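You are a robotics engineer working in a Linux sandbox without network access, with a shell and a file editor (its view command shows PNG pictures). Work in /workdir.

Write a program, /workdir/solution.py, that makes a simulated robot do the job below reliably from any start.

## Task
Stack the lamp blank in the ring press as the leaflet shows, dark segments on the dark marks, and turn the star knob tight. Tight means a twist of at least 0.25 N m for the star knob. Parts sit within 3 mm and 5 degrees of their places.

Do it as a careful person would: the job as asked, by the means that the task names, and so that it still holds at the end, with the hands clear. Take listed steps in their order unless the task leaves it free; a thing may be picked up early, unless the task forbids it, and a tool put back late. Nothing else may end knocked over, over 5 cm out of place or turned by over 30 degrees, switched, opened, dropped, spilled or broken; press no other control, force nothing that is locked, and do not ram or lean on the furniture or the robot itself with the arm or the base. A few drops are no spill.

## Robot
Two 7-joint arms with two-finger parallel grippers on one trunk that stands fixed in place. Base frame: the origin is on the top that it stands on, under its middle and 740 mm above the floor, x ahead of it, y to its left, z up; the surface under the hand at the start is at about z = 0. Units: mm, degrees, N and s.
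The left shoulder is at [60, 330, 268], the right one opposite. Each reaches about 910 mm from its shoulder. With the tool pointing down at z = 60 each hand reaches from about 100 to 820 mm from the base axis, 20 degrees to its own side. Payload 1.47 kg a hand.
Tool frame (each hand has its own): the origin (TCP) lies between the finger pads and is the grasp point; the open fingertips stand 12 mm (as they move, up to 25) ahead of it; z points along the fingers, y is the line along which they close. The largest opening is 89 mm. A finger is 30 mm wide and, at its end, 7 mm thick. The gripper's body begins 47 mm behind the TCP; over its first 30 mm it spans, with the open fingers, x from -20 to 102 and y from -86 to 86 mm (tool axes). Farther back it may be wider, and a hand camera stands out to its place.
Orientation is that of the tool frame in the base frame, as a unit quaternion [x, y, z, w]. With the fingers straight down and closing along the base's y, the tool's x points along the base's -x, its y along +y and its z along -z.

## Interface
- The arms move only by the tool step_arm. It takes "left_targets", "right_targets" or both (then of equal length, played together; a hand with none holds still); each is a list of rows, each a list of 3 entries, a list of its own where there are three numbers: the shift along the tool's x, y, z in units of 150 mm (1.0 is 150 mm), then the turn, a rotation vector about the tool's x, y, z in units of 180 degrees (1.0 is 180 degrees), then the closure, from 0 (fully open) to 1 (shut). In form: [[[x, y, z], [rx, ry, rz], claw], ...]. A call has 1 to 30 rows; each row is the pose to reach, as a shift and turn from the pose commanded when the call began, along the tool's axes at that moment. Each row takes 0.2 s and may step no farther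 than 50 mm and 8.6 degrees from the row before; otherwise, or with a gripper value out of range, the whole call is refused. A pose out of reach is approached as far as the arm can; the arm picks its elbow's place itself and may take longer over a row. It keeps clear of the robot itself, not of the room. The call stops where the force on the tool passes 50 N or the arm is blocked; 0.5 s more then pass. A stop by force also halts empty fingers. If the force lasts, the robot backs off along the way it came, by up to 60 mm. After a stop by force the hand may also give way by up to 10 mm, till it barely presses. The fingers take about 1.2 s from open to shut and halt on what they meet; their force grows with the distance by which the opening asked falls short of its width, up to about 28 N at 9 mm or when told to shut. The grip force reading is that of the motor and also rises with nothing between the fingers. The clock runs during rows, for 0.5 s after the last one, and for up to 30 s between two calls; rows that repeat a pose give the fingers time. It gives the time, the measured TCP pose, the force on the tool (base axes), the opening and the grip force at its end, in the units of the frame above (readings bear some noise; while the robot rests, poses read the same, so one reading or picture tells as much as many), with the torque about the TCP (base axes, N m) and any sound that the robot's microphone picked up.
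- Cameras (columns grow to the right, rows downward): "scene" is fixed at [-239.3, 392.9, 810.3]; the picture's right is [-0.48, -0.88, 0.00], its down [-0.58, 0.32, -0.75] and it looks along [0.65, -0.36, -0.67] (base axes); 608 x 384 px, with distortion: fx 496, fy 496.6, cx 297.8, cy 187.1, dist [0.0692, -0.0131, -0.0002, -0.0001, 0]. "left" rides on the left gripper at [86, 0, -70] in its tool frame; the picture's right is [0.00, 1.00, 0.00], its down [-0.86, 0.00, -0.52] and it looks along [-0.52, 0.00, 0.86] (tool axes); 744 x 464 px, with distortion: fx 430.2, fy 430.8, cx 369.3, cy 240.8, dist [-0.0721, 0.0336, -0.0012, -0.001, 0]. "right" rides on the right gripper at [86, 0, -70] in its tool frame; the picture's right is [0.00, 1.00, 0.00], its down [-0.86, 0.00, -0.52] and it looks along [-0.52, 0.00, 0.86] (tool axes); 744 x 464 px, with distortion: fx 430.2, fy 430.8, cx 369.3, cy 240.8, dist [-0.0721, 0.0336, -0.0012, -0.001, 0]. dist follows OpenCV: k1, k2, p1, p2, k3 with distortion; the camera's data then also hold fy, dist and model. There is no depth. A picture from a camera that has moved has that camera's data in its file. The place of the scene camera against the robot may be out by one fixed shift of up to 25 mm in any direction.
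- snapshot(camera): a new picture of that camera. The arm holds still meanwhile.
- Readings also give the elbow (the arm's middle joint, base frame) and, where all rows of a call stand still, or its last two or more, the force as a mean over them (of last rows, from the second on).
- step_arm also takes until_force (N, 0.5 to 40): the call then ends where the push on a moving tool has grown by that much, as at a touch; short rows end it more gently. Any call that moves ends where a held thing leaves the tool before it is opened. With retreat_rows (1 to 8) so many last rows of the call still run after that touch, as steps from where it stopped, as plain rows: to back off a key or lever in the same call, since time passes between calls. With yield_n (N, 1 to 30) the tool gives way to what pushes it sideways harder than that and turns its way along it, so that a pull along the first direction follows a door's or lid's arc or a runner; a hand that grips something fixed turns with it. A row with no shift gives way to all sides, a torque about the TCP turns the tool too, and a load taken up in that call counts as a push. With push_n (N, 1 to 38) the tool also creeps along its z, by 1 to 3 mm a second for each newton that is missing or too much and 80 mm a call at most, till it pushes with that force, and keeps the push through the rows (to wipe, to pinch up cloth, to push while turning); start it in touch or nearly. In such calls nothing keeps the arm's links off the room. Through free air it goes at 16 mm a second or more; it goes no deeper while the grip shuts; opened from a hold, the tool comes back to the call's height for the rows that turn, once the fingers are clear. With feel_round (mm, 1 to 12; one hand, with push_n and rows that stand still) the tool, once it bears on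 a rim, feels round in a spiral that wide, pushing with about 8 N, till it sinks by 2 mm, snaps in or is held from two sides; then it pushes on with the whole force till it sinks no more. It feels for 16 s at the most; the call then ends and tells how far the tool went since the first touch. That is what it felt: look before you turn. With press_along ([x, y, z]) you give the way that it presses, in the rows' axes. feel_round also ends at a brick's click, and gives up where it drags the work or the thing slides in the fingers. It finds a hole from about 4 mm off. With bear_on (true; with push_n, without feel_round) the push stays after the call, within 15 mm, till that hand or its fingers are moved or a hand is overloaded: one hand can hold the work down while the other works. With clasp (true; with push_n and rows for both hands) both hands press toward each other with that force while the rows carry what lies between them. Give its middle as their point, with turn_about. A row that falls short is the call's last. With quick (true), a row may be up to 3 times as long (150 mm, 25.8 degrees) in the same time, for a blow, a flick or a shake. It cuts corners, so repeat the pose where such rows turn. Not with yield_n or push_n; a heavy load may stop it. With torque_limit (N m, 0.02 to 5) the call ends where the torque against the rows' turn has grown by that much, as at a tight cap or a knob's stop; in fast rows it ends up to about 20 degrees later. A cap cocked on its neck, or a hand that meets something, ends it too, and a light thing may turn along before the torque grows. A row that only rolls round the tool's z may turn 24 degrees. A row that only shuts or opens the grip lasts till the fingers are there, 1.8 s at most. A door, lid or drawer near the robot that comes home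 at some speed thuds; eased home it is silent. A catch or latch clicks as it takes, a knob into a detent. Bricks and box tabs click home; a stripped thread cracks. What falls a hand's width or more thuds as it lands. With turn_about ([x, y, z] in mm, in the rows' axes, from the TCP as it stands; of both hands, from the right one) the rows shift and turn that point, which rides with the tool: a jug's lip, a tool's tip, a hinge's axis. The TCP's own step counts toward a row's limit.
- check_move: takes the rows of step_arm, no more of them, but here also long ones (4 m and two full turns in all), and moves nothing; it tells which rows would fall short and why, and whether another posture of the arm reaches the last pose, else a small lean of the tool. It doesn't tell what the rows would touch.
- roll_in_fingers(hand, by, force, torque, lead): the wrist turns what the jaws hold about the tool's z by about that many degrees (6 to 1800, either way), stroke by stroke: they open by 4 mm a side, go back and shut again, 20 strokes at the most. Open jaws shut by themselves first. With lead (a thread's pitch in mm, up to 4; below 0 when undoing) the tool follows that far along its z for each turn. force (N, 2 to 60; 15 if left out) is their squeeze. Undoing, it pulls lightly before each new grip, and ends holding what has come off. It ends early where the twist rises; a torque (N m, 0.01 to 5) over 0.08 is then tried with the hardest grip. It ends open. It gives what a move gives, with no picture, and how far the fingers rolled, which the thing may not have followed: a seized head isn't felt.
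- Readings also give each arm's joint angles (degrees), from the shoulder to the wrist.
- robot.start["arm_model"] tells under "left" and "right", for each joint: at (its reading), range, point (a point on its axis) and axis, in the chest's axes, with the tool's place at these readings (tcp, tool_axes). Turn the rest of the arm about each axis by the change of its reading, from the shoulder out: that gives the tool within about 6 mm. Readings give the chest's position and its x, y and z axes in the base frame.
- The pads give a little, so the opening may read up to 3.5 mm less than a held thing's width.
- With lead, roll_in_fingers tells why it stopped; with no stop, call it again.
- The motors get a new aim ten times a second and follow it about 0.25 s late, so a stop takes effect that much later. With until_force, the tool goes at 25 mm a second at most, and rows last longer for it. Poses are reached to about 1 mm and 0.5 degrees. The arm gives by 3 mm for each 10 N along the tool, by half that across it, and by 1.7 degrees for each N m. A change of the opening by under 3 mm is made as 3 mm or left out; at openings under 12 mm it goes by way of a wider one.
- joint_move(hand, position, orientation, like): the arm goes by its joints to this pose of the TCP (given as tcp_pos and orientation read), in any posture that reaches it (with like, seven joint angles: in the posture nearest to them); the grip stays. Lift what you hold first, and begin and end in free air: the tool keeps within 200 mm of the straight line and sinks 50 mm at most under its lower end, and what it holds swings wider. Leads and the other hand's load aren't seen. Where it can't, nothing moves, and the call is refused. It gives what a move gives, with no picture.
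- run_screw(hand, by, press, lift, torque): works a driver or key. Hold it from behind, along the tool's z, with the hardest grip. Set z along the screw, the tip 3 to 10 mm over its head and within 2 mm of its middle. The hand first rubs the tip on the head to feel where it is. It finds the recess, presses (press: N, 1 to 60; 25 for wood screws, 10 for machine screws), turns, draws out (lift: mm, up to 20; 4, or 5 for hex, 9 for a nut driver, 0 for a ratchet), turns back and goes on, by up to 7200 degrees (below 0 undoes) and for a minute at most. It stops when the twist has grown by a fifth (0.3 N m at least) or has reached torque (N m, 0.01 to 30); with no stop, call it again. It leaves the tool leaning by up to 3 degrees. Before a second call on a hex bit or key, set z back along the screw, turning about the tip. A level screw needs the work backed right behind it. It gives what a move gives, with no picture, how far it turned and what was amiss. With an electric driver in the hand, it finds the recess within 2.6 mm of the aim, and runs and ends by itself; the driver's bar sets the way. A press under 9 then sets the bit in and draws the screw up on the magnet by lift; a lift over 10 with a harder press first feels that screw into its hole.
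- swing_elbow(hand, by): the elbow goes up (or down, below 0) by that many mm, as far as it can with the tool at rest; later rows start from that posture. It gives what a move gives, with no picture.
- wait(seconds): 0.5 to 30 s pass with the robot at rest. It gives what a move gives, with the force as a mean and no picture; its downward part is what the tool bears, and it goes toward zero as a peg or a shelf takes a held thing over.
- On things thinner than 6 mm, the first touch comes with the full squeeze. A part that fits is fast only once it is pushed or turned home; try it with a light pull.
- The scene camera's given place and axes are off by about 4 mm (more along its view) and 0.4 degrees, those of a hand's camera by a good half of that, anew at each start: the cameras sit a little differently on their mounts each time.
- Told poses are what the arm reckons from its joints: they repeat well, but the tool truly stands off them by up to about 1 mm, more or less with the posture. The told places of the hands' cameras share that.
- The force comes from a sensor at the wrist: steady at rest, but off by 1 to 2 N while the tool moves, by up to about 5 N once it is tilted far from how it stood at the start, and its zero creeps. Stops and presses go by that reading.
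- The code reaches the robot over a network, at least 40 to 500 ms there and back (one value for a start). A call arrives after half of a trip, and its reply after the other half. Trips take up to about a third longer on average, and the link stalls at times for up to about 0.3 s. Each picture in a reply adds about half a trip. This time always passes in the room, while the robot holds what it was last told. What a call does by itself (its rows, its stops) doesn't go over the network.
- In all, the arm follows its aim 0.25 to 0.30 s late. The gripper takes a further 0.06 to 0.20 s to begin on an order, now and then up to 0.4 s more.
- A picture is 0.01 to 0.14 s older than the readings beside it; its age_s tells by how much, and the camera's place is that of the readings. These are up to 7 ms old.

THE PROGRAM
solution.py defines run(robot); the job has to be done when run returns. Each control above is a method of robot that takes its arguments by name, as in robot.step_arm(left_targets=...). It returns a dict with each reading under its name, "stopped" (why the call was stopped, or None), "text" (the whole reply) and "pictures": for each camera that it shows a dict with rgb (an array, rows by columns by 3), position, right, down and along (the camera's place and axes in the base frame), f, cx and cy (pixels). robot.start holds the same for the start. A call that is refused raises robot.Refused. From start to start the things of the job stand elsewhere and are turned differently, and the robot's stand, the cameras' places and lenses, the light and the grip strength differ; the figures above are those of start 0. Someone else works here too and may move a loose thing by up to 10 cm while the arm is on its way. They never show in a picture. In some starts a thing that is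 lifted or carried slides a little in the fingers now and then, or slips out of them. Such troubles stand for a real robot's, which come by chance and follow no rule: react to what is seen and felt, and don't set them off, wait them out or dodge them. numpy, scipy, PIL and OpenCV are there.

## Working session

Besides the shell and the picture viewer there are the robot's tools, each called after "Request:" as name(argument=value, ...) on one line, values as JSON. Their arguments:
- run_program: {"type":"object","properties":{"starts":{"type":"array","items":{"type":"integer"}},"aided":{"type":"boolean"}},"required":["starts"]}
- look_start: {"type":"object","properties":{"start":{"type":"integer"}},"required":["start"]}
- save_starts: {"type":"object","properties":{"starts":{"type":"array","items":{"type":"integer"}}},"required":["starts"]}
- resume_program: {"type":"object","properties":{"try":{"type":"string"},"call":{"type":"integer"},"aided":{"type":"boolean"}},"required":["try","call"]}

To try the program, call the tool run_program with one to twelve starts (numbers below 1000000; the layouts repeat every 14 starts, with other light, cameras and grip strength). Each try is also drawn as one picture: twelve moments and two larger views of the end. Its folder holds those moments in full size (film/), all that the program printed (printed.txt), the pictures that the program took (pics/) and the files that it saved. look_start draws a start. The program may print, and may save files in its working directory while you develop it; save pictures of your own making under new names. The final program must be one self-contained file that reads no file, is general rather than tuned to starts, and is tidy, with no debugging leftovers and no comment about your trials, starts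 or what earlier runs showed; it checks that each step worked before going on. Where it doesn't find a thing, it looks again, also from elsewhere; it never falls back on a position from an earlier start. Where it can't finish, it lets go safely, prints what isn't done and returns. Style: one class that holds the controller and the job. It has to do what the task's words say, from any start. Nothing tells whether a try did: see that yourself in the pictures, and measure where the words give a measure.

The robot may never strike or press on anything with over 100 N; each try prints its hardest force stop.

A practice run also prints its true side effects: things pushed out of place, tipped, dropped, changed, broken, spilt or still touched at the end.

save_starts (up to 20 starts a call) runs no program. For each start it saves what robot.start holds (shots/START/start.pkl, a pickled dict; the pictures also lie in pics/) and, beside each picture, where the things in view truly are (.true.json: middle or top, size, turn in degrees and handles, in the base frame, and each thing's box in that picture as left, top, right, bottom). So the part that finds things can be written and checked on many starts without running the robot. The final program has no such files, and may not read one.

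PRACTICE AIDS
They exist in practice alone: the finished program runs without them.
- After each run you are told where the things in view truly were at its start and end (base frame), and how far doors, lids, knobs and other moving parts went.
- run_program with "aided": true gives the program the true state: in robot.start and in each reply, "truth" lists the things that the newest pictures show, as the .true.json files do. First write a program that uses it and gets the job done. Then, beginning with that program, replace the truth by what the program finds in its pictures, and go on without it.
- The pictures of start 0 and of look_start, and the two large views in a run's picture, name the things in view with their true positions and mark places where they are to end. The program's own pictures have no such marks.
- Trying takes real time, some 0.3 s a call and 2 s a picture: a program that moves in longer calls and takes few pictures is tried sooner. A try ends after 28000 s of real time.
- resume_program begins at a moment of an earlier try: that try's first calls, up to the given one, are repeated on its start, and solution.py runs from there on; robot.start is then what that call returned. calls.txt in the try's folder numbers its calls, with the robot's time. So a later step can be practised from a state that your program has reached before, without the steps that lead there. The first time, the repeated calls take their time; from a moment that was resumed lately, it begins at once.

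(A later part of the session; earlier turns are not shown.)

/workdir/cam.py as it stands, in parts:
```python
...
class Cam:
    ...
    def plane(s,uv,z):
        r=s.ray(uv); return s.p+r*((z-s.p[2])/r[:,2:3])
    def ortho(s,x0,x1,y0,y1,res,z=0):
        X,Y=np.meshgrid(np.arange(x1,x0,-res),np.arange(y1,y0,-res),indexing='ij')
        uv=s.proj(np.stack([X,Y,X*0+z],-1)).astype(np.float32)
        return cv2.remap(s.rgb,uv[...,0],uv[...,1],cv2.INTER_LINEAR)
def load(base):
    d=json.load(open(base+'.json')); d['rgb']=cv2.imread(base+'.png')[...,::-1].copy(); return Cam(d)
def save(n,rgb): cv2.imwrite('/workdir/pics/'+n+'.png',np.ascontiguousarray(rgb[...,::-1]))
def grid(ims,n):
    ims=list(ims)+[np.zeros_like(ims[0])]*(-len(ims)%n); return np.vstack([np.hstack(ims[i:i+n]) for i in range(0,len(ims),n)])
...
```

Request:
run_program(starts=[14,15,16,17,18,19,6], aided=true)

```text
start 14: the program ran to its end; ended at 18 s after 12 calls; force stops 0; side effects: none; picture: runs/007_start14/film.png
truly, at the start (base frame, mm): dark segment middle [429.0, 258.0, 13.0], turned -126.0 degrees; pale segment middle [273.0, 136.0, 13.0], turned 121.0 degrees; dark segment middle [799.0, 141.0, 13.0], turned -124.0 degrees; pale segment middle [174.0, 127.0, 13.0], turned -20.0 degrees; dark segment middle [580.0, 212.0, 13.0], turned 163.0 degrees; pale segment middle [204.0, -31.0, 13.0], turned -32.0 degrees; dark segment middle [847.0, 51.0, 13.0], turned -74.0 degrees; pale segment middle [111.0, -38.0, 13.0], turned -82.0 degrees; shoulder disc middle [640.0, -116.0, 18.0], turned 172.0 degrees; large neck ring middle [481.0, -123.0, 10.0], turned 152.0 degrees; middle neck ring middle [338.0, -114.0, 10.0], turned -173.0 degrees; small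 neck ring middle [201.0, -125.0, 10.0], turned -23.0 degrees; thick washer middle [121.0, -151.0, 5.0], turned -119.0 degrees; star knob middle [707.0, 82.0, 15.0], turned -15.0 degrees; leaflet middle [421.0, -339.0, 133.0], turned 174.0 degrees
truly, at the end (base frame, mm): dark segment middle [429.0, 258.0, 13.0], turned -126.0 degrees; pale segment middle [273.0, 136.0, 13.0], turned 121.0 degrees; dark segment middle [799.0, 141.0, 13.0], turned -124.0 degrees; pale segment middle [174.0, 127.0, 13.0], turned -20.0 degrees; dark segment middle [580.0, 212.0, 13.0], turned 163.0 degrees; pale segment middle [204.0, -31.0, 13.0], turned -32.0 degrees; dark segment middle [847.0, 51.0, 13.0], turned -74.0 degrees; pale segment middle [111.0, -38.0, 13.0], turned -82.0 degrees; shoulder disc middle [640.0, -116.0, 18.0], turned 172.0 degrees; large neck ring middle [481.0, -123.0, 10.0], turned 152.0 degrees; middle neck ring middle [338.0, -114.0, 10.0], turned -173.0 degrees; small neck ring middle [201.0, -125.0, 10.0], turned -23.0 degrees; thick washer middle [121.0, -151.0, 5.0], turned -119.0 degrees; star knob middle [707.0, 82.0, 15.0], turned -15.0 degrees; leaflet middle [421.0, -339.0, 133.0], turned 174.0 degrees
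2.6 [-3.4  0.7  2.2  0.   1.1 -0.2 -1.4] None 1.4
5.6 [-0.7  0.2  0.4  0.   0.3  0.  -0.3] None 4.3
8.6 [-5.4  1.   3.3  0.3  1.9 -0.5 -2.2] None 6.8
11.6 [-2.2  0.2  1.6  0.   0.5  0.  -0.7] None 9.1
14.6 [-3.9  0.3  2.8  0.   1.2  0.  -1.2] None 11.5
17.6 [-5.   0.2  3.6  0.2  1.4 -0.2 -1.4] None 13.8

start 15: the program ran to its end; ended at 15 s after 12 calls; force stops 0; side effects: none; picture: runs/007_start15/film.png
truly, at the start (base frame, mm): dark segment middle [213.0, -369.0, 13.0], turned -159.0 degrees; pale segment middle [40.0, -450.0, 13.0], turned -45.0 degrees; dark segment middle [200.0, 58.0, 13.0], turned -143.0 degrees; pale segment middle [332.0, -221.0, 13.0], turned 87.0 degrees; dark segment middle [31.0, 140.0, 13.0], turned 45.0 degrees; pale segment middle [254.0, -578.0, 13.0], turned -174.0 degrees; dark segment middle [75.0, 220.0, 13.0], turned -138.0 degrees; pale segment middle [16.0, -622.0, 13.0], turned -16.0 degrees; shoulder disc middle [399.0, 143.0, 18.0], turned 142.0 degrees; large neck ring middle [324.0, -332.0, 10.0], turned 177.0 degrees; middle neck ring middle [142.0, -457.0, 10.0], turned 176.0 degrees; small neck ring middle [177.0, -542.0, 10.0], turned 127.0 degrees; thick washer middle [287.0, -453.0, 5.0], turned 175.0 degrees; star knob middle [217.0, 257.0, 15.0], turned 67.0 degrees
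truly, at the end (base frame, mm): dark segment middle [213.0, -369.0, 13.0], turned -159.0 degrees; pale segment middle [40.0, -450.0, 13.0], turned -45.0 degrees; dark segment middle [200.0, 58.0, 13.0], turned -143.0 degrees; pale segment middle [332.0, -221.0, 13.0], turned 87.0 degrees; dark segment middle [31.0, 140.0, 13.0], turned 45.0 degrees; pale segment middle [254.0, -578.0, 13.0], turned -174.0 degrees; dark segment middle [75.0, 220.0, 13.0], turned -138.0 degrees; pale segment middle [16.0, -622.0, 13.0], turned -16.0 degrees; shoulder disc middle [399.0, 143.0, 18.0], turned 142.0 degrees; large neck ring middle [324.0, -332.0, 10.0], turned 177.0 degrees; middle neck ring middle [142.0, -457.0, 10.0], turned 176.0 degrees; small neck ring middle [177.0, -542.0, 10.0], turned 127.0 degrees; thick washer middle [287.0, -453.0, 5.0], turned 175.0 degrees; star knob middle [217.0, 257.0, 15.0], turned 67.0 degrees
2.6 [-2.7  0.   2.6 -0.1  0.1  0.1  0. ] None 1.3
5.2 [-5.4 -0.1  5.1  0.1  0.4 -0.1 -0.2] None 3.4
7.8 [-8.1  0.   7.8 -0.1  0.4  0.1 -0.2] None 7.5
10.4 [ 6.   0.  -5.  -0.1 -1.1  0.   1.1] None 9.6
13.1 [ 3.7 -0.1 -3.1  0.1 -0.7 -0.1  0.7] None 11.9
15.2 [ 7.6 -0.2 -6.4  0.1 -1.4 -0.1  1.3] None 13.7

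start 16: the program ran to its end; ended at 17 s after 12 calls; force stops 0; side effects: none; picture: runs/007_start16/film.png
truly, at the start (base frame, mm): dark segment middle [200.0, 302.0, 13.0], turned 84.0 degrees; pale segment middle [92.0, -38.0, 13.0], turned -10.0 degrees; dark segment middle [417.0, 12.0, 13.0], turned 81.0 degrees; pale segment middle [254.0, -121.0, 13.0], turned 141.0 degrees; dark segment middle [479.0, 394.0, 13.0], turned 21.0 degrees; pale segment middle [-97.0, -255.0, 13.0], turned 63.0 degrees; dark segment middle [595.0, 315.0, 13.0], turned -101.0 degrees; pale segment middle [-187.0, -45.0, 13.0], turned -159.0 degrees; shoulder disc middle [482.0, 175.0, 18.0], turned -36.0 degrees; large neck ring middle [55.0, -137.0, 10.0], turned 123.0 degrees; middle neck ring middle [293.0, -36.0, 10.0], turned 37.0 degrees; small neck ring middle [83.0, 178.0, 10.0], turned 54.0 degrees; thick washer middle [324.0, -109.0, 5.0], turned 69.0 degrees; star knob middle [253.0, 498.0, 15.0], turned 143.0 degrees; leaflet middle [499.0, -210.0, 133.0], turned -141.0 degrees
truly, at the end (base frame, mm): dark segment middle [200.0, 302.0, 13.0], turned 84.0 degrees; pale segment middle [92.0, -38.0, 13.0], turned -10.0 degrees; dark segment middle [417.0, 12.0, 13.0], turned 81.0 degrees; pale segment middle [254.0, -121.0, 13.0], turned 141.0 degrees; dark segment middle [479.0, 394.0, 13.0], turned 21.0 degrees; pale segment middle [-97.0, -255.0, 13.0], turned 63.0 degrees; dark segment middle [595.0, 315.0, 13.0], turned -101.0 degrees; pale segment middle [-187.0, -45.0, 13.0], turned -159.0 degrees; shoulder disc middle [482.0, 175.0, 18.0], turned -36.0 degrees; large neck ring middle [55.0, -137.0, 10.0], turned 123.0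 degrees; middle neck ring middle [293.0, -36.0, 10.0], turned 37.0 degrees; small neck ring middle [83.0, 178.0, 10.0], turned 54.0 degrees; thick washer middle [324.0, -109.0, 5.0], turned 69.0 degrees; star knob middle [253.0, 498.0, 15.0], turned 143.0 degrees; leaflet middle [499.0, -210.0, 133.0], turned -141.0 degrees
2.6 [-1.   0.2  0.5  0.   0.4  0.  -0.6] None 1.3
5.3 [-3.6  0.8  1.9  0.1  1.5 -0.5 -2. ] None 3.7
8.1 [-5.   0.9  2.8  0.2  2.  -0.7 -2.6] None 6.3
10.9 [ 0.5  0.1 -0.4 -0.1 -0.1  0.   0. ] None 8.6
13.6 [-3.7  0.   3.2  0.   0.7  0.  -0.4] None 10.8
16.4 [-1.8 -0.2  1.5  0.3  0.4 -0.3 -0.2] None 13.0

start 17: the program ran to its end; ended at 16 s after 12 calls; force stops 0; side effects: none; picture: runs/007_start17/film.png
truly, at the start (base frame, mm): dark segment middle [589.0, 152.0, 13.0], turned -39.0 degrees; pale segment middle [223.0, 1.0, 13.0], turned -7.0 degrees; dark segment middle [840.0, 77.0, 13.0], turned 23.0 degrees; pale segment middle [33.0, 121.0, 13.0], turned 54.0 degrees; dark segment middle [683.0, 337.0, 13.0], turned 138.0 degrees; pale segment middle [-105.0, 172.0, 13.0], turned -3.0 degrees; dark segment middle [807.0, 263.0, 13.0], turned -7.0 degrees; pale segment middle [257.0, 199.0, 13.0], turned -61.0 degrees; shoulder disc middle [630.0, -58.0, 18.0], turned -115.0 degrees; large neck ring middle [120.0, 61.0, 10.0], turned 68.0 degrees; middle neck ring middle [307.0, -123.0, 10.0], turned 53.0 degrees; small neck ring middle [213.0, 119.0, 10.0], turned 39.0 degrees; thick washer middle [205.0, -67.0, 5.0], turned 41.0 degrees; star knob middle [683.0, 103.0, 15.0], turned 158.0 degrees; leaflet middle [633.0, -52.0, 87.0], turned -95.0 degrees
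truly, at the end (base frame, mm): dark segment middle [589.0, 152.0, 13.0], turned -39.0 degrees; pale segment middle [223.0, 1.0, 13.0], turned -7.0 degrees; dark segment middle [840.0, 77.0, 13.0], turned 23.0 degrees; pale segment middle [33.0, 121.0, 13.0], turned 54.0 degrees; dark segment middle [683.0, 337.0, 13.0], turned 138.0 degrees; pale segment middle [-105.0, 172.0, 13.0], turned -3.0 degrees; dark segment middle [807.0, 263.0, 13.0], turned -7.0 degrees; pale segment middle [257.0, 199.0, 13.0], turned -61.0 degrees; shoulder disc middle [630.0, -58.0, 18.0], turned -115.0 degrees; large neck ring middle [120.0, 61.0, 10.0], turned 68.0 degrees; middle neck ring middle [307.0, -123.0, 10.0], turned 53.0 degrees; small neck ring middle [213.0, 119.0, 10.0], turned 39.0 degrees; thick washer middle [205.0, -67.0, 5.0], turned 41.0 degrees; star knob middle [683.0, 103.0, 15.0], turned 158.0 degrees; leaflet middle [633.0, -52.0, 87.0], turned -95.0 degrees
2.5 [-2.1  0.8  1.2  0.1  0.8 -0.4 -0.9] None 1.5
5.2 [-4.   1.3  2.1  0.1  1.7 -0.6 -2.3] None 4.1
7.8 [-5.7  1.6  3.   0.3  2.4 -1.1 -2.9] None 6.9
10.5 [ 3.6  0.  -4.  -0.1  0.5  0.1 -0.4] None 8.9
13.2 [-0.4  0.   0.4  0.   0.1  0.  -0. ] None 11.1
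16.1 [ 3.8  0.  -4.3 -0.2  0.6  0.2 -0.4] None 13.4

start 18: the program ran to its end; ended at 17 s after 12 calls; force stops 0; side effects: none; picture: runs/007_start18/film.png
truly, at the start (base frame, mm): dark segment middle [618.0, 168.0, 13.0], turned -86.0 degrees; pale segment middle [150.0, 243.0, 13.0], turned 84.0 degrees; dark segment middle [388.0, 239.0, 13.0], turned -23.0 degrees; pale segment middle [492.0, -110.0, 13.0], turned 176.0 degrees; dark segment middle [796.0, 225.0, 13.0], turned 9.0 degrees; pale segment middle [184.0, 168.0, 13.0], turned 153.0 degrees; dark segment middle [906.0, 132.0, 13.0], turned 37.0 degrees; pale segment middle [276.0, 108.0, 13.0], turned 48.0 degrees; shoulder disc middle [673.0, -99.0, 18.0], turned -51.0 degrees; large neck ring middle [121.0, -180.0, 10.0], turned -101.0 degrees; middle neck ring middle [243.0, -25.0, 10.0], turned 124.0 degrees; small neck ring middle [103.0, 154.0, 10.0], turned 126.0 degrees; thick washer middle [362.0, -120.0, 5.0], turned -12.0 degrees; star knob middle [834.0, 6.0, 15.0], turned -105.0 degrees; leaflet middle [421.0, -342.0, 133.0], turned 180.0 degrees
truly, at the end (base frame, mm): dark segment middle [618.0, 168.0, 13.0], turned -86.0 degrees; pale segment middle [150.0, 243.0, 13.0], turned 84.0 degrees; dark segment middle [388.0, 239.0, 13.0], turned -23.0 degrees; pale segment middle [492.0, -110.0, 13.0], turned 176.0 degrees; dark segment middle [796.0, 225.0, 13.0], turned 9.0 degrees; pale segment middle [184.0, 168.0, 13.0], turned 153.0 degrees; dark segment middle [906.0, 132.0, 13.0], turned 37.0 degrees; pale segment middle [276.0, 108.0, 13.0], turned 48.0 degrees; shoulder disc middle [673.0, -99.0, 18.0], turned -51.0 degrees; large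 neck ring middle [121.0, -180.0, 10.0], turned -101.0 degrees; middle neck ring middle [243.0, -25.0, 10.0], turned 124.0 degrees; small neck ring middle [103.0, 154.0, 10.0], turned 126.0 degrees; thick washer middle [362.0, -120.0, 5.0], turned -12.0 degrees; star knob middle [834.0, 6.0, 15.0], turned -105.0 degrees; leaflet middle [421.0, -342.0, 133.0], turned 180.0 degrees
2.6 [-3.4  0.6  2.6  0.   0.9  0.  -0.9] None 1.3
5.4 [-3.8  0.6  2.8  0.   1.1 -0.1 -1.1] None 3.6
8.3 [-5.4  0.6  4.1  0.1  1.6 -0.2 -1.4] None 6.2
11.1 [-3.5  0.3  2.6  0.   0.9  0.  -0.7] None 8.2
14.0 [-3.3  0.3  2.5  0.   0.8  0.  -0.8] None 10.3
16.8 [-3.6  0.4  2.8  0.   0.9 -0.1 -1. ] None 12.6

start 19: the program ran to its end; ended at 18 s after 12 calls; force stops 0; side effects: none; picture: runs/007_start19/film.png
truly, at the start (base frame, mm): dark segment middle [848.0, 116.0, 13.0], turned 171.0 degrees; pale segment middle [192.0, 296.0, 13.0], turned -145.0 degrees; dark segment middle [603.0, 88.0, 13.0], turned -94.0 degrees; pale segment middle [77.0, 132.0, 13.0], turned 118.0 degrees; dark segment middle [722.0, 286.0, 13.0], turned -75.0 degrees; pale segment middle [435.0, 189.0, 13.0], turned 147.0 degrees; dark segment middle [820.0, -8.0, 13.0], turned -136.0 degrees; pale segment middle [280.0, 247.0, 13.0], turned -17.0 degrees; shoulder disc middle [643.0, -77.0, 18.0], turned 173.0 degrees; large neck ring middle [156.0, -142.0, 10.0], turned 59.0 degrees; middle neck ring middle [236.0, 162.0, 10.0], turned 129.0 degrees; small neck ring middle [240.0, 13.0, 10.0], turned -81.0 degrees; thick washer middle [387.0, -144.0, 5.0], turned -17.0 degrees; star knob middle [717.0, 92.0, 15.0], turned 162.0 degrees; leaflet middle [393.0, -357.0, 133.0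], turned -180.0 degrees
truly, at the end (base frame, mm): dark segment middle [848.0, 116.0, 13.0], turned 171.0 degrees; pale segment middle [192.0, 296.0, 13.0], turned -145.0 degrees; dark segment middle [603.0, 88.0, 13.0], turned -94.0 degrees; pale segment middle [77.0, 132.0, 13.0], turned 118.0 degrees; dark segment middle [722.0, 286.0, 13.0], turned -75.0 degrees; pale segment middle [435.0, 189.0, 13.0], turned 147.0 degrees; dark segment middle [820.0, -8.0, 13.0], turned -136.0 degrees; pale segment middle [280.0, 247.0, 13.0], turned -17.0 degrees; shoulder disc middle [643.0, -77.0, 18.0], turned 173.0 degrees; large neck ring middle [156.0, -142.0, 10.0], turned 59.0 degrees; middle neck ring middle [236.0, 162.0, 10.0], turned 129.0 degrees; small neck ring middle [240.0, 13.0, 10.0], turned -81.0 degrees; thick washer middle [387.0, -144.0, 5.0], turned -17.0 degrees; star knob middle [717.0, 92.0, 15.0], turned 162.0 degrees; leaflet middle [393.0, -357.0, 133.0], turned -180.0 degrees
2.6 [-3.7  1.   2.2  0.1  1.4 -0.4 -1.3] None 1.4
5.5 [-4.4  1.2  2.7  0.1  1.6 -0.5 -1.9] None 4.1
8.5 [ 0.2  0.   0.  -0.1 -0.2  0.   0. ] None 6.6
11.4 [-1.6  0.1  1.2  0.   0.4  0.  -0.4] None 8.9
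14.4 [-2.9  0.1  2.   0.   0.9  0.  -1. ] None 11.3
17.3 [-1.7  0.   1.2  0.2  0.5 -0.2 -0.5] None 13.8

start 6: the program ran to its end; ended at 19 s after 12 calls; force stops 0; side effects: none; picture: runs/007_start6/film.png
truly, at the start (base frame, mm): dark segment middle [277.0, 650.0, 13.0], turned 168.0 degrees; pale segment middle [479.0, -157.0, 13.0], turned 133.0 degrees; dark segment middle [509.0, 218.0, 13.0], turned -169.0 degrees; pale segment middle [220.0, 17.0, 13.0], turned 34.0 degrees; dark segment middle [224.0, 387.0, 13.0], turned 2.0 degrees; pale segment middle [169.0, -217.0, 13.0], turned 118.0 degrees; dark segment middle [108.0, 626.0, 13.0], turned -12.0 degrees; pale segment middle [462.0, 146.0, 13.0], turned -14.0 degrees; shoulder disc middle [435.0, 499.0, 18.0], turned 86.0 degrees; large neck ring middle [379.0, -37.0, 10.0], turned -97.0 degrees; middle neck ring middle [512.0, 61.0, 10.0], turned -42.0 degrees; small neck ring middle [217.0, -135.0, 10.0], turned 17.0 degrees; thick washer middle [307.0, -166.0, 5.0], turned 79.0 degrees; star knob middle [55.0, 510.0, 15.0], turned -169.0 degrees; leaflet middle [682.0, 167.0, 133.0], turned -90.0 degrees
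truly, at the end (base frame, mm): dark segment middle [277.0, 650.0, 13.0], turned 168.0 degrees; dark segment middle [509.0, 218.0, 13.0], turned -169.0 degrees; pale segment middle [220.0, 17.0, 13.0], turned 34.0 degrees; dark segment middle [224.0, 387.0, 13.0], turned 2.0 degrees; pale segment middle [169.0, -217.0, 13.0], turned 118.0 degrees; dark segment middle [108.0, 626.0, 13.0], turned -12.0 degrees; pale segment middle [462.0, 146.0, 13.0], turned -14.0 degrees; shoulder disc middle [435.0, 499.0, 18.0], turned 86.0 degrees; large neck ring middle [379.0, -37.0, 10.0], turned -97.0 degrees; middle neck ring middle [512.0, 61.0, 10.0], turned -42.0 degrees; small neck ring middle [217.0, -135.0, 10.0], turned 17.0 degrees; thick washer middle [307.0, -166.0, 5.0], turned 79.0 degrees; leaflet middle [682.0, 167.0, 133.0], turned -90.0 degrees
2.7 [ 6.4  0.  -5.3  0.  -1.1  0.1  1.1] None 1.5
6.0 [ 3.8 -0.2 -3.2  0.2 -0.7 -0.1  0.6] None 4.2
8.8 [ 6.6 -0.1 -5.5  0.  -1.1  0.   0.8] None 7.2
12.0 [ 2.4  0.1 -2.6 -0.2  0.3  0.2 -0.2] None 9.9
15.3 [ 4.9  0.1 -5.4 -0.2  0.8  0.1 -0.6] None 13.0
18.4 [-0.2  0.   0.2  0.1  0.  -0.2 -0.1] None 15.9
```

```bash
cd /workdir; ls runs
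```

```text
003_start3
004_start0
005_start8
006_start0
007_start14
007_start15
007_start16
007_start17
007_start18
007_start19
007_start6
```

Request:
run_program(starts=[21,22,23,24,25,26,27], aided=true)

```text
start 21: the program ran to its end; ended at 20 s after 12 calls; force stops 0; side effects: none; picture: runs/008_start21/film.png
truly, at the start (base frame, mm): dark segment middle [261.0, -73.0, 13.0], turned -93.0 degrees; pale segment middle [705.0, -105.0, 13.0], turned -110.0 degrees; dark segment middle [190.0, -182.0, 13.0], turned -33.0 degrees; pale segment middle [745.0, -336.0, 13.0], turned -76.0 degrees; dark segment middle [29.0, -227.0, 13.0], turned 7.0 degrees; pale segment middle [621.0, -79.0, 13.0], turned 111.0 degrees; dark segment middle [401.0, -313.0, 13.0], turned 147.0 degrees; pale segment middle [783.0, -83.0, 13.0], turned 76.0 degrees; shoulder disc middle [223.0, 141.0, 18.0], turned -91.0 degrees; large neck ring middle [623.0, 50.0, 10.0], turned -14.0 degrees; middle neck ring middle [380.0, 106.0, 10.0], turned 9.0 degrees; small neck ring middle [784.0, 66.0, 10.0], turned 29.0 degrees; thick washer middle [691.0, -227.0, 5.0], turned 2.0 degrees; star knob middle [135.0, 1.0, 15.0], turned 67.0 degrees; leaflet middle [614.0, 271.0, 133.0], turned 0.0 degrees
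truly, at the end (base frame, mm): dark segment middle [261.0, -73.0, 13.0], turned -93.0 degrees; pale segment middle [705.0, -105.0, 13.0], turned -110.0 degrees; dark segment middle [190.0, -182.0, 13.0], turned -33.0 degrees; pale segment middle [745.0, -336.0, 13.0], turned -76.0 degrees; dark segment middle [29.0, -227.0, 13.0], turned 7.0 degrees; pale segment middle [621.0, -79.0, 13.0], turned 111.0 degrees; dark segment middle [401.0, -313.0, 13.0], turned 147.0 degrees; pale segment middle [783.0, -83.0, 13.0], turned 76.0 degrees; shoulder disc middle [223.0, 141.0, 18.0], turned -91.0 degrees; large neck ring middle [623.0, 50.0, 10.0], turned -14.0 degrees; middle neck ring middle [380.0, 106.0, 10.0], turned 9.0 degrees; small neck ring middle [784.0, 66.0, 10.0], turned 29.0 degrees; thick washer middle [691.0, -227.0, 5.0], turned 2.0 degrees; star knob middle [135.0, 1.0, 15.0], turned 67.0 degrees; leaflet middle [614.0, 271.0, 133.0], turned 0.0 degrees
2.7 [ 3.1  0.  -3.3 -0.1  0.2  0.2 -0.2] None 1.4
5.9 [ 6.  -0.1 -6.7  0.   0.8  0.  -0.6] None 3.9
9.2 [-0.7 -0.1  0.9  0.2 -0.2 -0.2 -0. ] None 6.6
12.4 [-2.7  0.7  1.3  0.1  1.  -0.4 -1.6] None 9.0
15.7 [ 1.1 -0.3 -0.5  0.  -0.5  0.2  0.9] None 11.7
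18.9 [-5.6  1.5  2.9  0.2  2.2 -0.9 -3. ] None 14.3

start 22: the program ran to its end; ended at 17 s after 12 calls; force stops 0; side effects: none; picture: runs/008_start22/film.png
truly, at the start (base frame, mm): dark segment middle [244.0, 604.0, 13.0], turned 92.0 degrees; pale segment middle [187.0, -40.0, 13.0], turned -178.0 degrees; dark segment middle [-72.0, 485.0, 13.0], turned 123.0 degrees; pale segment middle [112.0, -46.0, 13.0], turned 61.0 degrees; dark segment middle [374.0, 268.0, 13.0], turned -137.0 degrees; pale segment middle [223.0, -117.0, 13.0], turned -84.0 degrees; shoulder disc middle [281.0, 460.0, 18.0], turned -1.0 degrees; large neck ring middle [75.0, -159.0, 10.0], turned 163.0 degrees; middle neck ring middle [438.0, -9.0, 10.0], turned 56.0 degrees; small neck ring middle [188.0, -278.0, 10.0], turned -109.0 degrees; thick washer middle [356.0, 100.0, 5.0], turned -46.0 degrees; star knob middle [421.0, 545.0, 15.0], turned 142.0 degrees; leaflet middle [606.0, 152.0, 133.0], turned -94.0 degrees
truly, at the end (base frame, mm): dark segment middle [124.0, 513.0, 13.0], turned 142.0 degrees; pale segment middle [17.0, 187.0, 13.0], turned -88.0 degrees; dark segment middle [244.0, 604.0, 13.0], turned 92.0 degrees; pale segment middle [187.0, -40.0, 13.0], turned -178.0 degrees; dark segment middle [-72.0, 485.0, 13.0], turned 123.0 degrees; pale segment middle [112.0, -46.0, 13.0], turned 61.0 degrees; dark segment middle [374.0, 268.0, 13.0], turned -137.0 degrees; pale segment middle [223.0, -117.0, 13.0], turned -84.0 degrees; shoulder disc middle [281.0, 460.0, 18.0], turned -1.0 degrees; large neck ring middle [75.0, -159.0, 10.0], turned 163.0 degrees; middle neck ring middle [438.0, -9.0, 10.0], turned 56.0 degrees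; small neck ring middle [188.0, -278.0, 10.0], turned -109.0 degrees; thick washer middle [356.0, 100.0, 5.0], turned -46.0 degrees; star knob middle [421.0, 545.0, 15.0], turned 142.0 degrees; leaflet middle [606.0, 152.0, 133.0], turned -94.0 degrees
2.6 [ 2.6  0.7 -1.3  0.1 -1.  -0.5  1.3] None 1.4
5.4 [-2.5 -0.6  1.1 -0.1  1.   0.5 -1.5] None 3.5
8.1 [ 5.5  1.3 -2.6  0.2 -2.1 -0.9  3.1] None 6.0
10.8 [-1.4  0.1  1.4  0.   0.   0.1  0.3] None 8.0
13.6 [-2.7  0.1  2.6 -0.1  0.1  0.1  0. ] None 10.2
16.4 [-3.9 -0.2  3.8  0.2  0.1 -0.2 -0.1] None 12.2

start 23: the program ran to its end; ended at 21 s after 12 calls; force stops 0; side effects: none; picture: runs/008_start23/film.png
truly, at the start (base frame, mm): dark segment middle [852.0, 283.0, 13.0], turned -82.0 degrees; pale segment middle [278.0, -38.0, 13.0], turned -33.0 degrees; dark segment middle [536.0, -166.0, 13.0], turned 133.0 degrees; pale segment middle [439.0, -85.0, 13.0], turned 10.0 degrees; dark segment middle [491.0, 210.0, 13.0], turned -157.0 degrees; pale segment middle [148.0, -116.0, 13.0], turned 134.0 degrees; dark segment middle [727.0, 63.0, 13.0], turned 14.0 degrees; pale segment middle [86.0, 140.0, 13.0], turned -172.0 degrees; shoulder disc middle [705.0, -81.0, 18.0], turned -18.0 degrees; large neck ring middle [413.0, -166.0, 10.0], turned -50.0 degrees; middle neck ring middle [392.0, 191.0, 10.0], turned -48.0 degrees; small neck ring middle [348.0, 288.0, 10.0], turned -6.0 degrees; thick washer middle [177.0, 156.0, 5.0], turned -131.0 degrees; star knob middle [898.0, 86.0, 15.0], turned 79.0 degrees; leaflet middle [438.0, -338.0, 133.0], turned 175.0 degrees
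truly, at the end (base frame, mm): dark segment middle [852.0, 283.0, 13.0], turned -82.0 degrees; pale segment middle [278.0, -38.0, 13.0], turned -33.0 degrees; dark segment middle [536.0, -166.0, 13.0], turned 133.0 degrees; pale segment middle [439.0, -85.0, 13.0], turned 10.0 degrees; dark segment middle [491.0, 210.0, 13.0], turned -157.0 degrees; pale segment middle [148.0, -116.0, 13.0], turned 134.0 degrees; dark segment middle [727.0, 63.0, 13.0], turned 14.0 degrees; pale segment middle [86.0, 140.0, 13.0], turned -172.0 degrees; shoulder disc middle [705.0, -81.0, 18.0], turned -18.0 degrees; large neck ring middle [413.0, -166.0, 10.0], turned -50.0 degrees; middle neck ring middle [392.0, 191.0, 10.0], turned -48.0 degrees; small neck ring middle [348.0, 288.0, 10.0], turned -6.0 degrees; thick washer middle [177.0, 156.0, 5.0], turned -131.0 degrees; star knob middle [898.0, 86.0, 15.0], turned 79.0 degrees; leaflet middle [438.0, -338.0, 133.0], turned 175.0 degrees
2.7 [-4.1  0.9  2.6  0.   1.4 -0.3 -1.7] None 1.4
6.3 [-5.3  1.1  3.4  0.1  2.  -0.4 -2. ] None 3.9
9.9 [-5.6  1.   3.6  0.2  2.  -0.6 -2.4] None 6.8
13.4 [-1.9  0.2  1.5  0.   0.5 -0.1 -0.6] None 9.3
17.0 [-1.   0.1  0.8  0.   0.2  0.  -0.1] None 12.1
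20.6 [-5.6  0.4  4.2  0.2  1.4 -0.2 -1.5] None 14.7

start 24: the program ran to its end; ended at 16 s after 12 calls; force stops 0; side effects: none; picture: runs/008_start24/film.png
truly, at the start (base frame, mm): dark segment middle [455.0, -147.0, 13.0], turned 38.0 degrees; pale segment middle [534.0, 194.0, 13.0], turned -22.0 degrees; dark segment middle [627.0, 199.0, 13.0], turned -109.0 degrees; pale segment middle [285.0, 130.0, 13.0], turned -56.0 degrees; dark segment middle [866.0, 65.0, 13.0], turned 1.0 degrees; pale segment middle [132.0, 197.0, 13.0], turned 33.0 degrees; dark segment middle [874.0, 164.0, 13.0], turned -111.0 degrees; pale segment middle [384.0, 235.0, 13.0], turned 116.0 degrees; shoulder disc middle [678.0, -73.0, 18.0], turned -50.0 degrees; large neck ring middle [293.0, -81.0, 10.0], turned 101.0 degrees; middle neck ring middle [260.0, 35.0, 10.0], turned 111.0 degrees; small neck ring middle [187.0, 39.0, 10.0], turned 167.0 degrees; thick washer middle [92.0, 66.0, 5.0], turned 22.0 degrees; star knob middle [653.0, 109.0, 15.0], turned -133.0 degrees; leaflet middle [449.0, -338.0, 133.0], turned -174.0 degrees
truly, at the end (base frame, mm): dark segment middle [455.0, -147.0, 13.0], turned 38.0 degrees; pale segment middle [534.0, 194.0, 13.0], turned -22.0 degrees; dark segment middle [627.0, 199.0, 13.0], turned -109.0 degrees; pale segment middle [285.0, 130.0, 13.0], turned -56.0 degrees; dark segment middle [866.0, 65.0, 13.0], turned 1.0 degrees; pale segment middle [132.0, 197.0, 13.0], turned 33.0 degrees; dark segment middle [874.0, 164.0, 13.0], turned -111.0 degrees; pale segment middle [384.0, 235.0, 13.0], turned 116.0 degrees; shoulder disc middle [678.0, -73.0, 18.0], turned -50.0 degrees; large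 neck ring middle [293.0, -81.0, 10.0], turned 101.0 degrees; middle neck ring middle [260.0, 35.0, 10.0], turned 111.0 degrees; small neck ring middle [187.0, 39.0, 10.0], turned 167.0 degrees; thick washer middle [92.0, 66.0, 5.0], turned 22.0 degrees; star knob middle [653.0, 109.0, 15.0], turned -133.0 degrees; leaflet middle [449.0, -338.0, 133.0], turned -174.0 degrees
2.5 [-3.3  0.8  2.   0.1  1.1 -0.3 -1.3] None 1.4
5.2 [-4.9  1.1  2.9  0.1  1.8 -0.5 -2.1] None 3.9
8.0 [ 3.8 -1.1 -2.1 -0.1 -1.6  0.5  1.5] None 6.3
10.6 [-3.9  0.4  3.  -0.1  0.9  0.  -0.8] None 8.3
13.3 [-3.9  0.3  3.   0.   0.9 -0.1 -0.8] None 10.4
16.0 [-3.6  0.3  2.8  0.1  0.8 -0.1 -0.9] None 12.5

start 25: the program ran to its end; ended at 20 s after 12 calls; force stops 0; side effects: none; picture: runs/008_start25/film.png
truly, at the start (base frame, mm): dark segment middle [658.0, 98.0, 13.0], turned 169.0 degrees; pale segment middle [168.0, 293.0, 13.0], turned -19.0 degrees; dark segment middle [717.0, 198.0, 13.0], turned 149.0 degrees; pale segment middle [274.0, 81.0, 13.0], turned -84.0 degrees; dark segment middle [766.0, 123.0, 13.0], turned -161.0 degrees; pale segment middle [431.0, 270.0, 13.0], turned 58.0 degrees; dark segment middle [921.0, 197.0, 13.0], turned 81.0 degrees; pale segment middle [121.0, 23.0, 13.0], turned -44.0 degrees; shoulder disc middle [657.0, -54.0, 18.0], turned 99.0 degrees; large neck ring middle [436.0, -88.0, 10.0], turned 132.0 degrees; middle neck ring middle [558.0, 211.0, 10.0], turned 2.0 degrees; small neck ring middle [317.0, 293.0, 10.0], turned -128.0 degrees; thick washer middle [334.0, -127.0, 5.0], turned 89.0 degrees; star knob middle [805.0, -108.0, 15.0], turned 118.0 degrees; leaflet middle [368.0, -355.0, 133.0], turned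 -176.0 degrees
truly, at the end (base frame, mm): dark segment middle [658.0, 98.0, 13.0], turned 169.0 degrees; pale segment middle [168.0, 293.0, 13.0], turned -19.0 degrees; dark segment middle [717.0, 198.0, 13.0], turned 149.0 degrees; pale segment middle [274.0, 81.0, 13.0], turned -84.0 degrees; dark segment middle [766.0, 123.0, 13.0], turned -161.0 degrees; pale segment middle [431.0, 270.0, 13.0], turned 58.0 degrees; dark segment middle [921.0, 197.0, 13.0], turned 81.0 degrees; pale segment middle [121.0, 23.0, 13.0], turned -44.0 degrees; shoulder disc middle [657.0, -54.0, 18.0], turned 99.0 degrees; large neck ring middle [436.0, -88.0, 10.0], turned 132.0 degrees; middle neck ring middle [558.0, 211.0, 10.0], turned 2.0 degrees; small neck ring middle [317.0, 293.0, 10.0], turned -128.0 degrees; thick washer middle [334.0, -127.0, 5.0], turned 89.0 degrees; star knob middle [805.0, -108.0, 15.0], turned 118.0 degrees; leaflet middle [368.0, -355.0, 133.0], turned -176.0 degrees
2.7 [-2.5  0.6  1.4  0.1  0.9 -0.3 -1.1] None 1.4
6.0 [-5.8  1.3  3.4  0.1  2.  -0.5 -2.4] None 3.9
9.4 [-5.6  1.2  3.3  0.1  1.9 -0.6 -2.4] None 6.4
12.7 [-4.3  0.2  3.7 -0.1  0.7  0.1 -0.7] None 8.7
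16.2 [-4.3  0.1  3.6  0.   0.7  0.1 -0.7] None 11.4
19.5 [ 0.8 -0.1 -0.7  0.2 -0.2 -0.1  0.1] None 13.9

start 26: the program ran to its end; ended at 20 s after 12 calls; force stops 0; side effects: none; picture: runs/008_start26/film.png
truly, at the start (base frame, mm): dark segment middle [406.0, -228.0, 13.0], turned 120.0 degrees; pale segment middle [606.0, -12.0, 13.0], turned -95.0 degrees; dark segment middle [158.0, -143.0, 13.0], turned 60.0 degrees; pale segment middle [486.0, 147.0, 13.0], turned 44.0 degrees; dark segment middle [260.0, -81.0, 13.0], turned 113.0 degrees; pale segment middle [594.0, 85.0, 13.0], turned -46.0 degrees; dark segment middle [75.0, -100.0, 13.0], turned 179.0 degrees; pale segment middle [802.0, -96.0, 13.0], turned 170.0 degrees; shoulder disc middle [205.0, 119.0, 18.0], turned 17.0 degrees; large neck ring middle [681.0, 28.0, 10.0], turned 106.0 degrees; middle neck ring middle [385.0, 149.0, 10.0], turned -69.0 degrees; small neck ring middle [637.0, -122.0, 10.0], turned -164.0 degrees; thick washer middle [589.0, 172.0, 5.0], turned -96.0 degrees; star knob middle [249.0, -227.0, 15.0], turned -160.0 degrees; leaflet middle [566.0, 322.0, 133.0], turned 5.0 degrees
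truly, at the end (base frame, mm): dark segment middle [406.0, -228.0, 13.0], turned 120.0 degrees; pale segment middle [606.0, -12.0, 13.0], turned -95.0 degrees; dark segment middle [158.0, -143.0, 13.0], turned 60.0 degrees; pale segment middle [486.0, 147.0, 13.0], turned 44.0 degrees; dark segment middle [260.0, -81.0, 13.0], turned 113.0 degrees; pale segment middle [594.0, 85.0, 13.0], turned -46.0 degrees; dark segment middle [75.0, -100.0, 13.0], turned 179.0 degrees; pale segment middle [802.0, -96.0, 13.0], turned 170.0 degrees; shoulder disc middle [205.0, 119.0, 18.0], turned 17.0 degrees; large neck ring middle [681.0, 28.0, 10.0], turned 106.0 degrees; middle neck ring middle [385.0, 149.0, 10.0], turned -69.0 degrees; small neck ring middle [637.0, -122.0, 10.0], turned -164.0 degrees; thick washer middle [589.0, 172.0, 5.0], turned -96.0 degrees; star knob middle [249.0, -227.0, 15.0], turned -160.0 degrees; leaflet middle [566.0, 322.0, 133.0], turned 5.0 degrees
2.7 [ 0.3  0.  -0.2  0.  -0.1  0.1  0.4] None 1.5
5.9 [-2.   0.1  1.5  0.   0.5  0.1 -0.4] None 4.4
9.2 [-2.5  0.   1.9  0.1  0.6 -0.1 -0.6] None 7.1
12.5 [-2.7  0.8  1.7  0.   1.2 -0.3 -1.3] None 9.6
15.7 [-2.3  0.7  1.4  0.   1.  -0.3 -1.1] None 12.4
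19.0 [-5.7  1.4  3.6  0.2  2.3 -0.7 -2.7] None 15.0

start 27: the program ran to its end; ended at 21 s after 12 calls; force stops 0; side effects: none; picture: runs/008_start27/film.png
truly, at the start (base frame, mm): dark segment middle [656.0, 79.0, 13.0], turned 160.0 degrees; pale segment middle [192.0, -129.0, 13.0], turned -95.0 degrees; dark segment middle [796.0, 254.0, 13.0], turned -111.0 degrees; pale segment middle [485.0, 246.0, 13.0], turned 11.0 degrees; dark segment middle [787.0, 157.0, 13.0], turned 99.0 degrees; pale segment middle [90.0, -124.0, 13.0], turned 98.0 degrees; dark segment middle [651.0, 302.0, 13.0], turned -53.0 degrees; pale segment middle [248.0, 281.0, 13.0], turned -65.0 degrees; shoulder disc middle [650.0, -91.0, 18.0], turned 180.0 degrees; large neck ring middle [355.0, -119.0, 10.0], turned 1.0 degrees; middle neck ring middle [249.0, -54.0, 10.0], turned 176.0 degrees; small neck ring middle [246.0, 156.0, 10.0], turned -75.0 degrees; thick washer middle [204.0, 89.0, 5.0], turned 165.0 degrees; star knob middle [807.0, 66.0, 15.0], turned -105.0 degrees; leaflet middle [402.0, -308.0, 133.0], turned -179.0 degrees
truly, at the end (base frame, mm): dark segment middle [656.0, 79.0, 13.0], turned 160.0 degrees; pale segment middle [192.0, -129.0, 13.0], turned -95.0 degrees; dark segment middle [796.0, 254.0, 13.0], turned -111.0 degrees; pale segment middle [485.0, 246.0, 13.0], turned 11.0 degrees; dark segment middle [787.0, 157.0, 13.0], turned 99.0 degrees; pale segment middle [90.0, -124.0, 13.0], turned 98.0 degrees; dark segment middle [651.0, 302.0, 13.0], turned -53.0 degrees; pale segment middle [248.0, 281.0, 13.0], turned -65.0 degrees; shoulder disc middle [650.0, -91.0, 18.0], turned 180.0 degrees; large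 neck ring middle [355.0, -119.0, 10.0], turned 1.0 degrees; middle neck ring middle [249.0, -54.0, 10.0], turned 176.0 degrees; small neck ring middle [246.0, 156.0, 10.0], turned -75.0 degrees; thick washer middle [204.0, 89.0, 5.0], turned 165.0 degrees; star knob middle [807.0, 66.0, 15.0], turned -105.0 degrees; leaflet middle [402.0, -308.0, 133.0], turned -179.0 degrees
2.7 [-2.3  0.6  1.1  0.1  0.8 -0.4 -1.3] None 1.5
6.3 [-4.3  1.   2.   0.2  1.5 -0.6 -2.1] None 4.2
9.8 [-6.3  1.4  3.   0.3  2.2 -0.9 -3.3] None 7.2
13.4 [-4.5  1.4  3.1  0.   1.5 -0.4 -1.5] None 9.8
16.9 [-4.4  1.2  3.   0.1  1.4 -0.4 -1.3] None 12.6
20.5 [-7.6  1.9  5.4  0.2  2.4 -0.7 -2.3] None 15.2
```

```bash
cd /workdir
python3 -c "
from cam import *
ims=[]
for r in ['007_start15','008_start22','008_start25']:
    V=pickle.load(open(f'runs/{r}/views.pkl','rb')); ims+=[cv2.resize(v['pic']['rgb'],None,fx=.6,fy=.6,interpolation=cv2.INTER_AREA) for v in V]
save('a',grid(ims,4))"
```

```text
(no output)
```

View /workdir/pics/a.png

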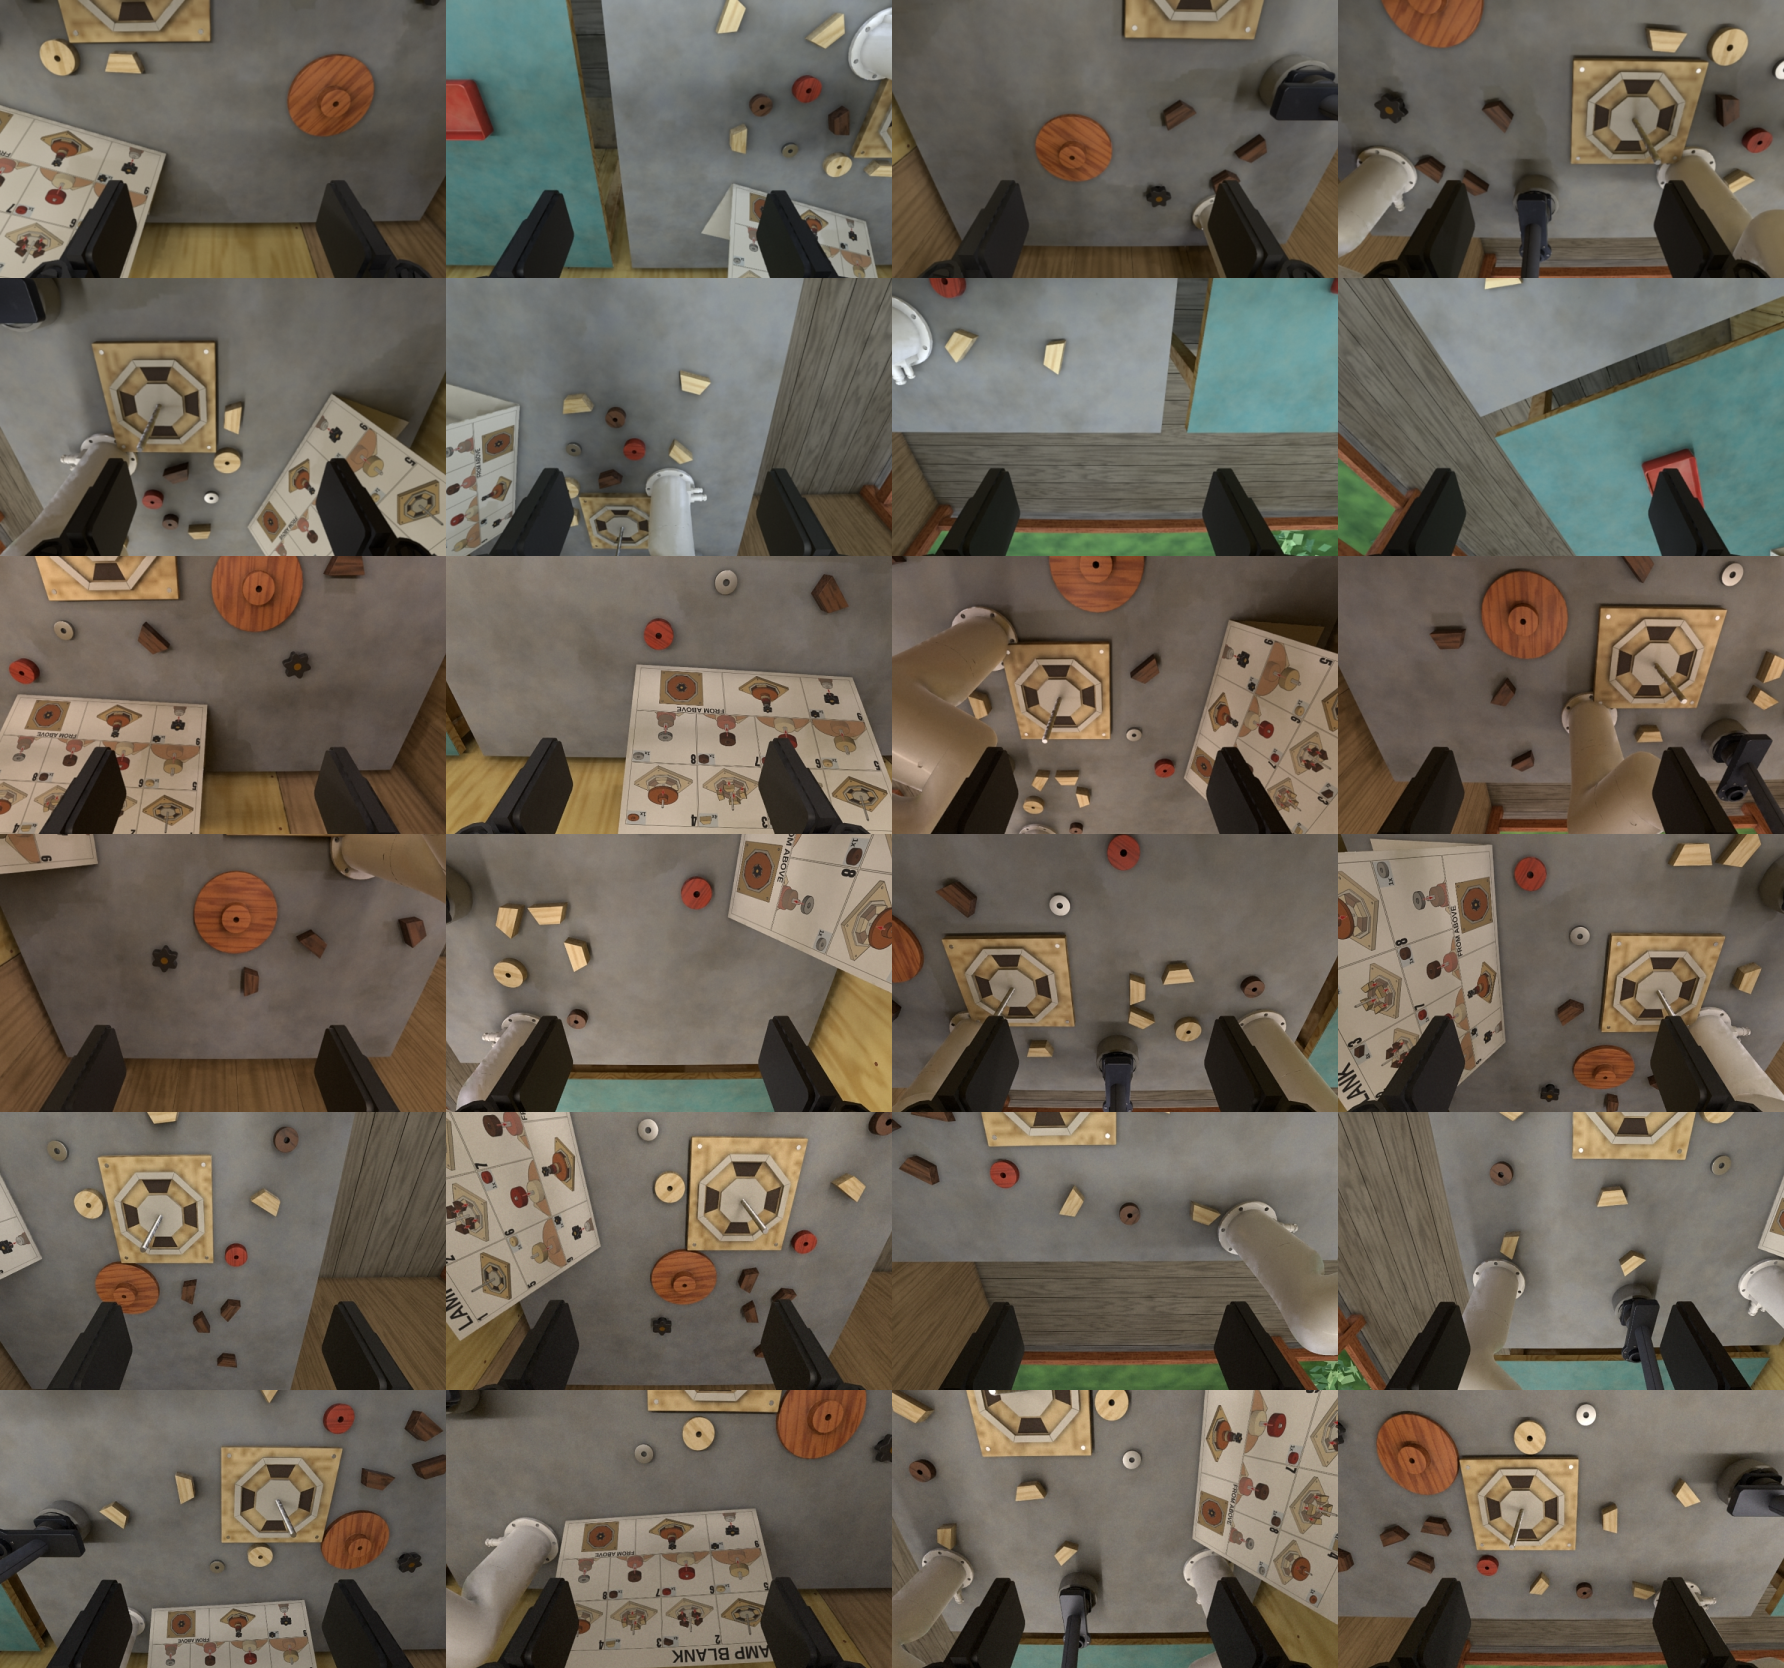

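```bash
cd /workdir; python3 -c "
from cam import *
def tile(c,x,y,z,h,k=7):
    o=c.ortho(x-h,x+h,y-h,y+h,h/210,z)[:420,:420]; o=(255*(o/255)**.55).astype(np.uint8); s=210/h
    for r in range(10,int(h*1.3),10): cv2.circle(o,(210,210),int(r*s),(0,200,255),1)
    return o
V=lambda r,i:Cam(pickle.load(open(f'runs/{r}/views.pkl','rb'))[i]['pic'])
k=load('runs/004_start0/pics/026_left'); p=k.plane([[234,158]],30)[0]; print(p)
d=V('008_start22',0); q=d.plane([[433,55]],36)[0]; print(q,d.p)
w=V('008_start22',1); u=w.plane([[466,43]],9)[0]; print(u)
k2=load('runs/004_start0/pics/015_left'); p2=k2.plane([[394,416]],30)[0]; print(p2,k2.p)
k3=load('runs/004_start0/pics/017_left'); p3=k3.plane([[687,384]],30)[0]; print(p3,k3.p)
d2=load('runs/004_start0/pics/000_right'); q2=d2.plane([[369,290]],36)[0]; print(q2,d2.p)
save('a',grid([tile(k,*p,35),tile(k2,*p2,50),tile(k3,*p3,50),tile(w,*u,30),tile(d,*q,90),tile(d,q[0],q[1],16,90),tile(d2,*q2,90),tile(d2,q2[0],q2[1],16,90)],4))"
```

```text
[706.97775329  81.98979372  30.        ]
[280.82541454 459.86447594  36.        ] [221.6 397.4 484.8]
[353.44976939  98.18520408   9.        ]
[707.7279638   79.60819149  30.        ] [383.3  59.3 270.7]
[697.99077537  81.71018889  30.        ] [442.  220.1 206.1]
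[ 640.90522501 -119.93106784   36.        ] [ 288.1 -117.9  493.9]
```

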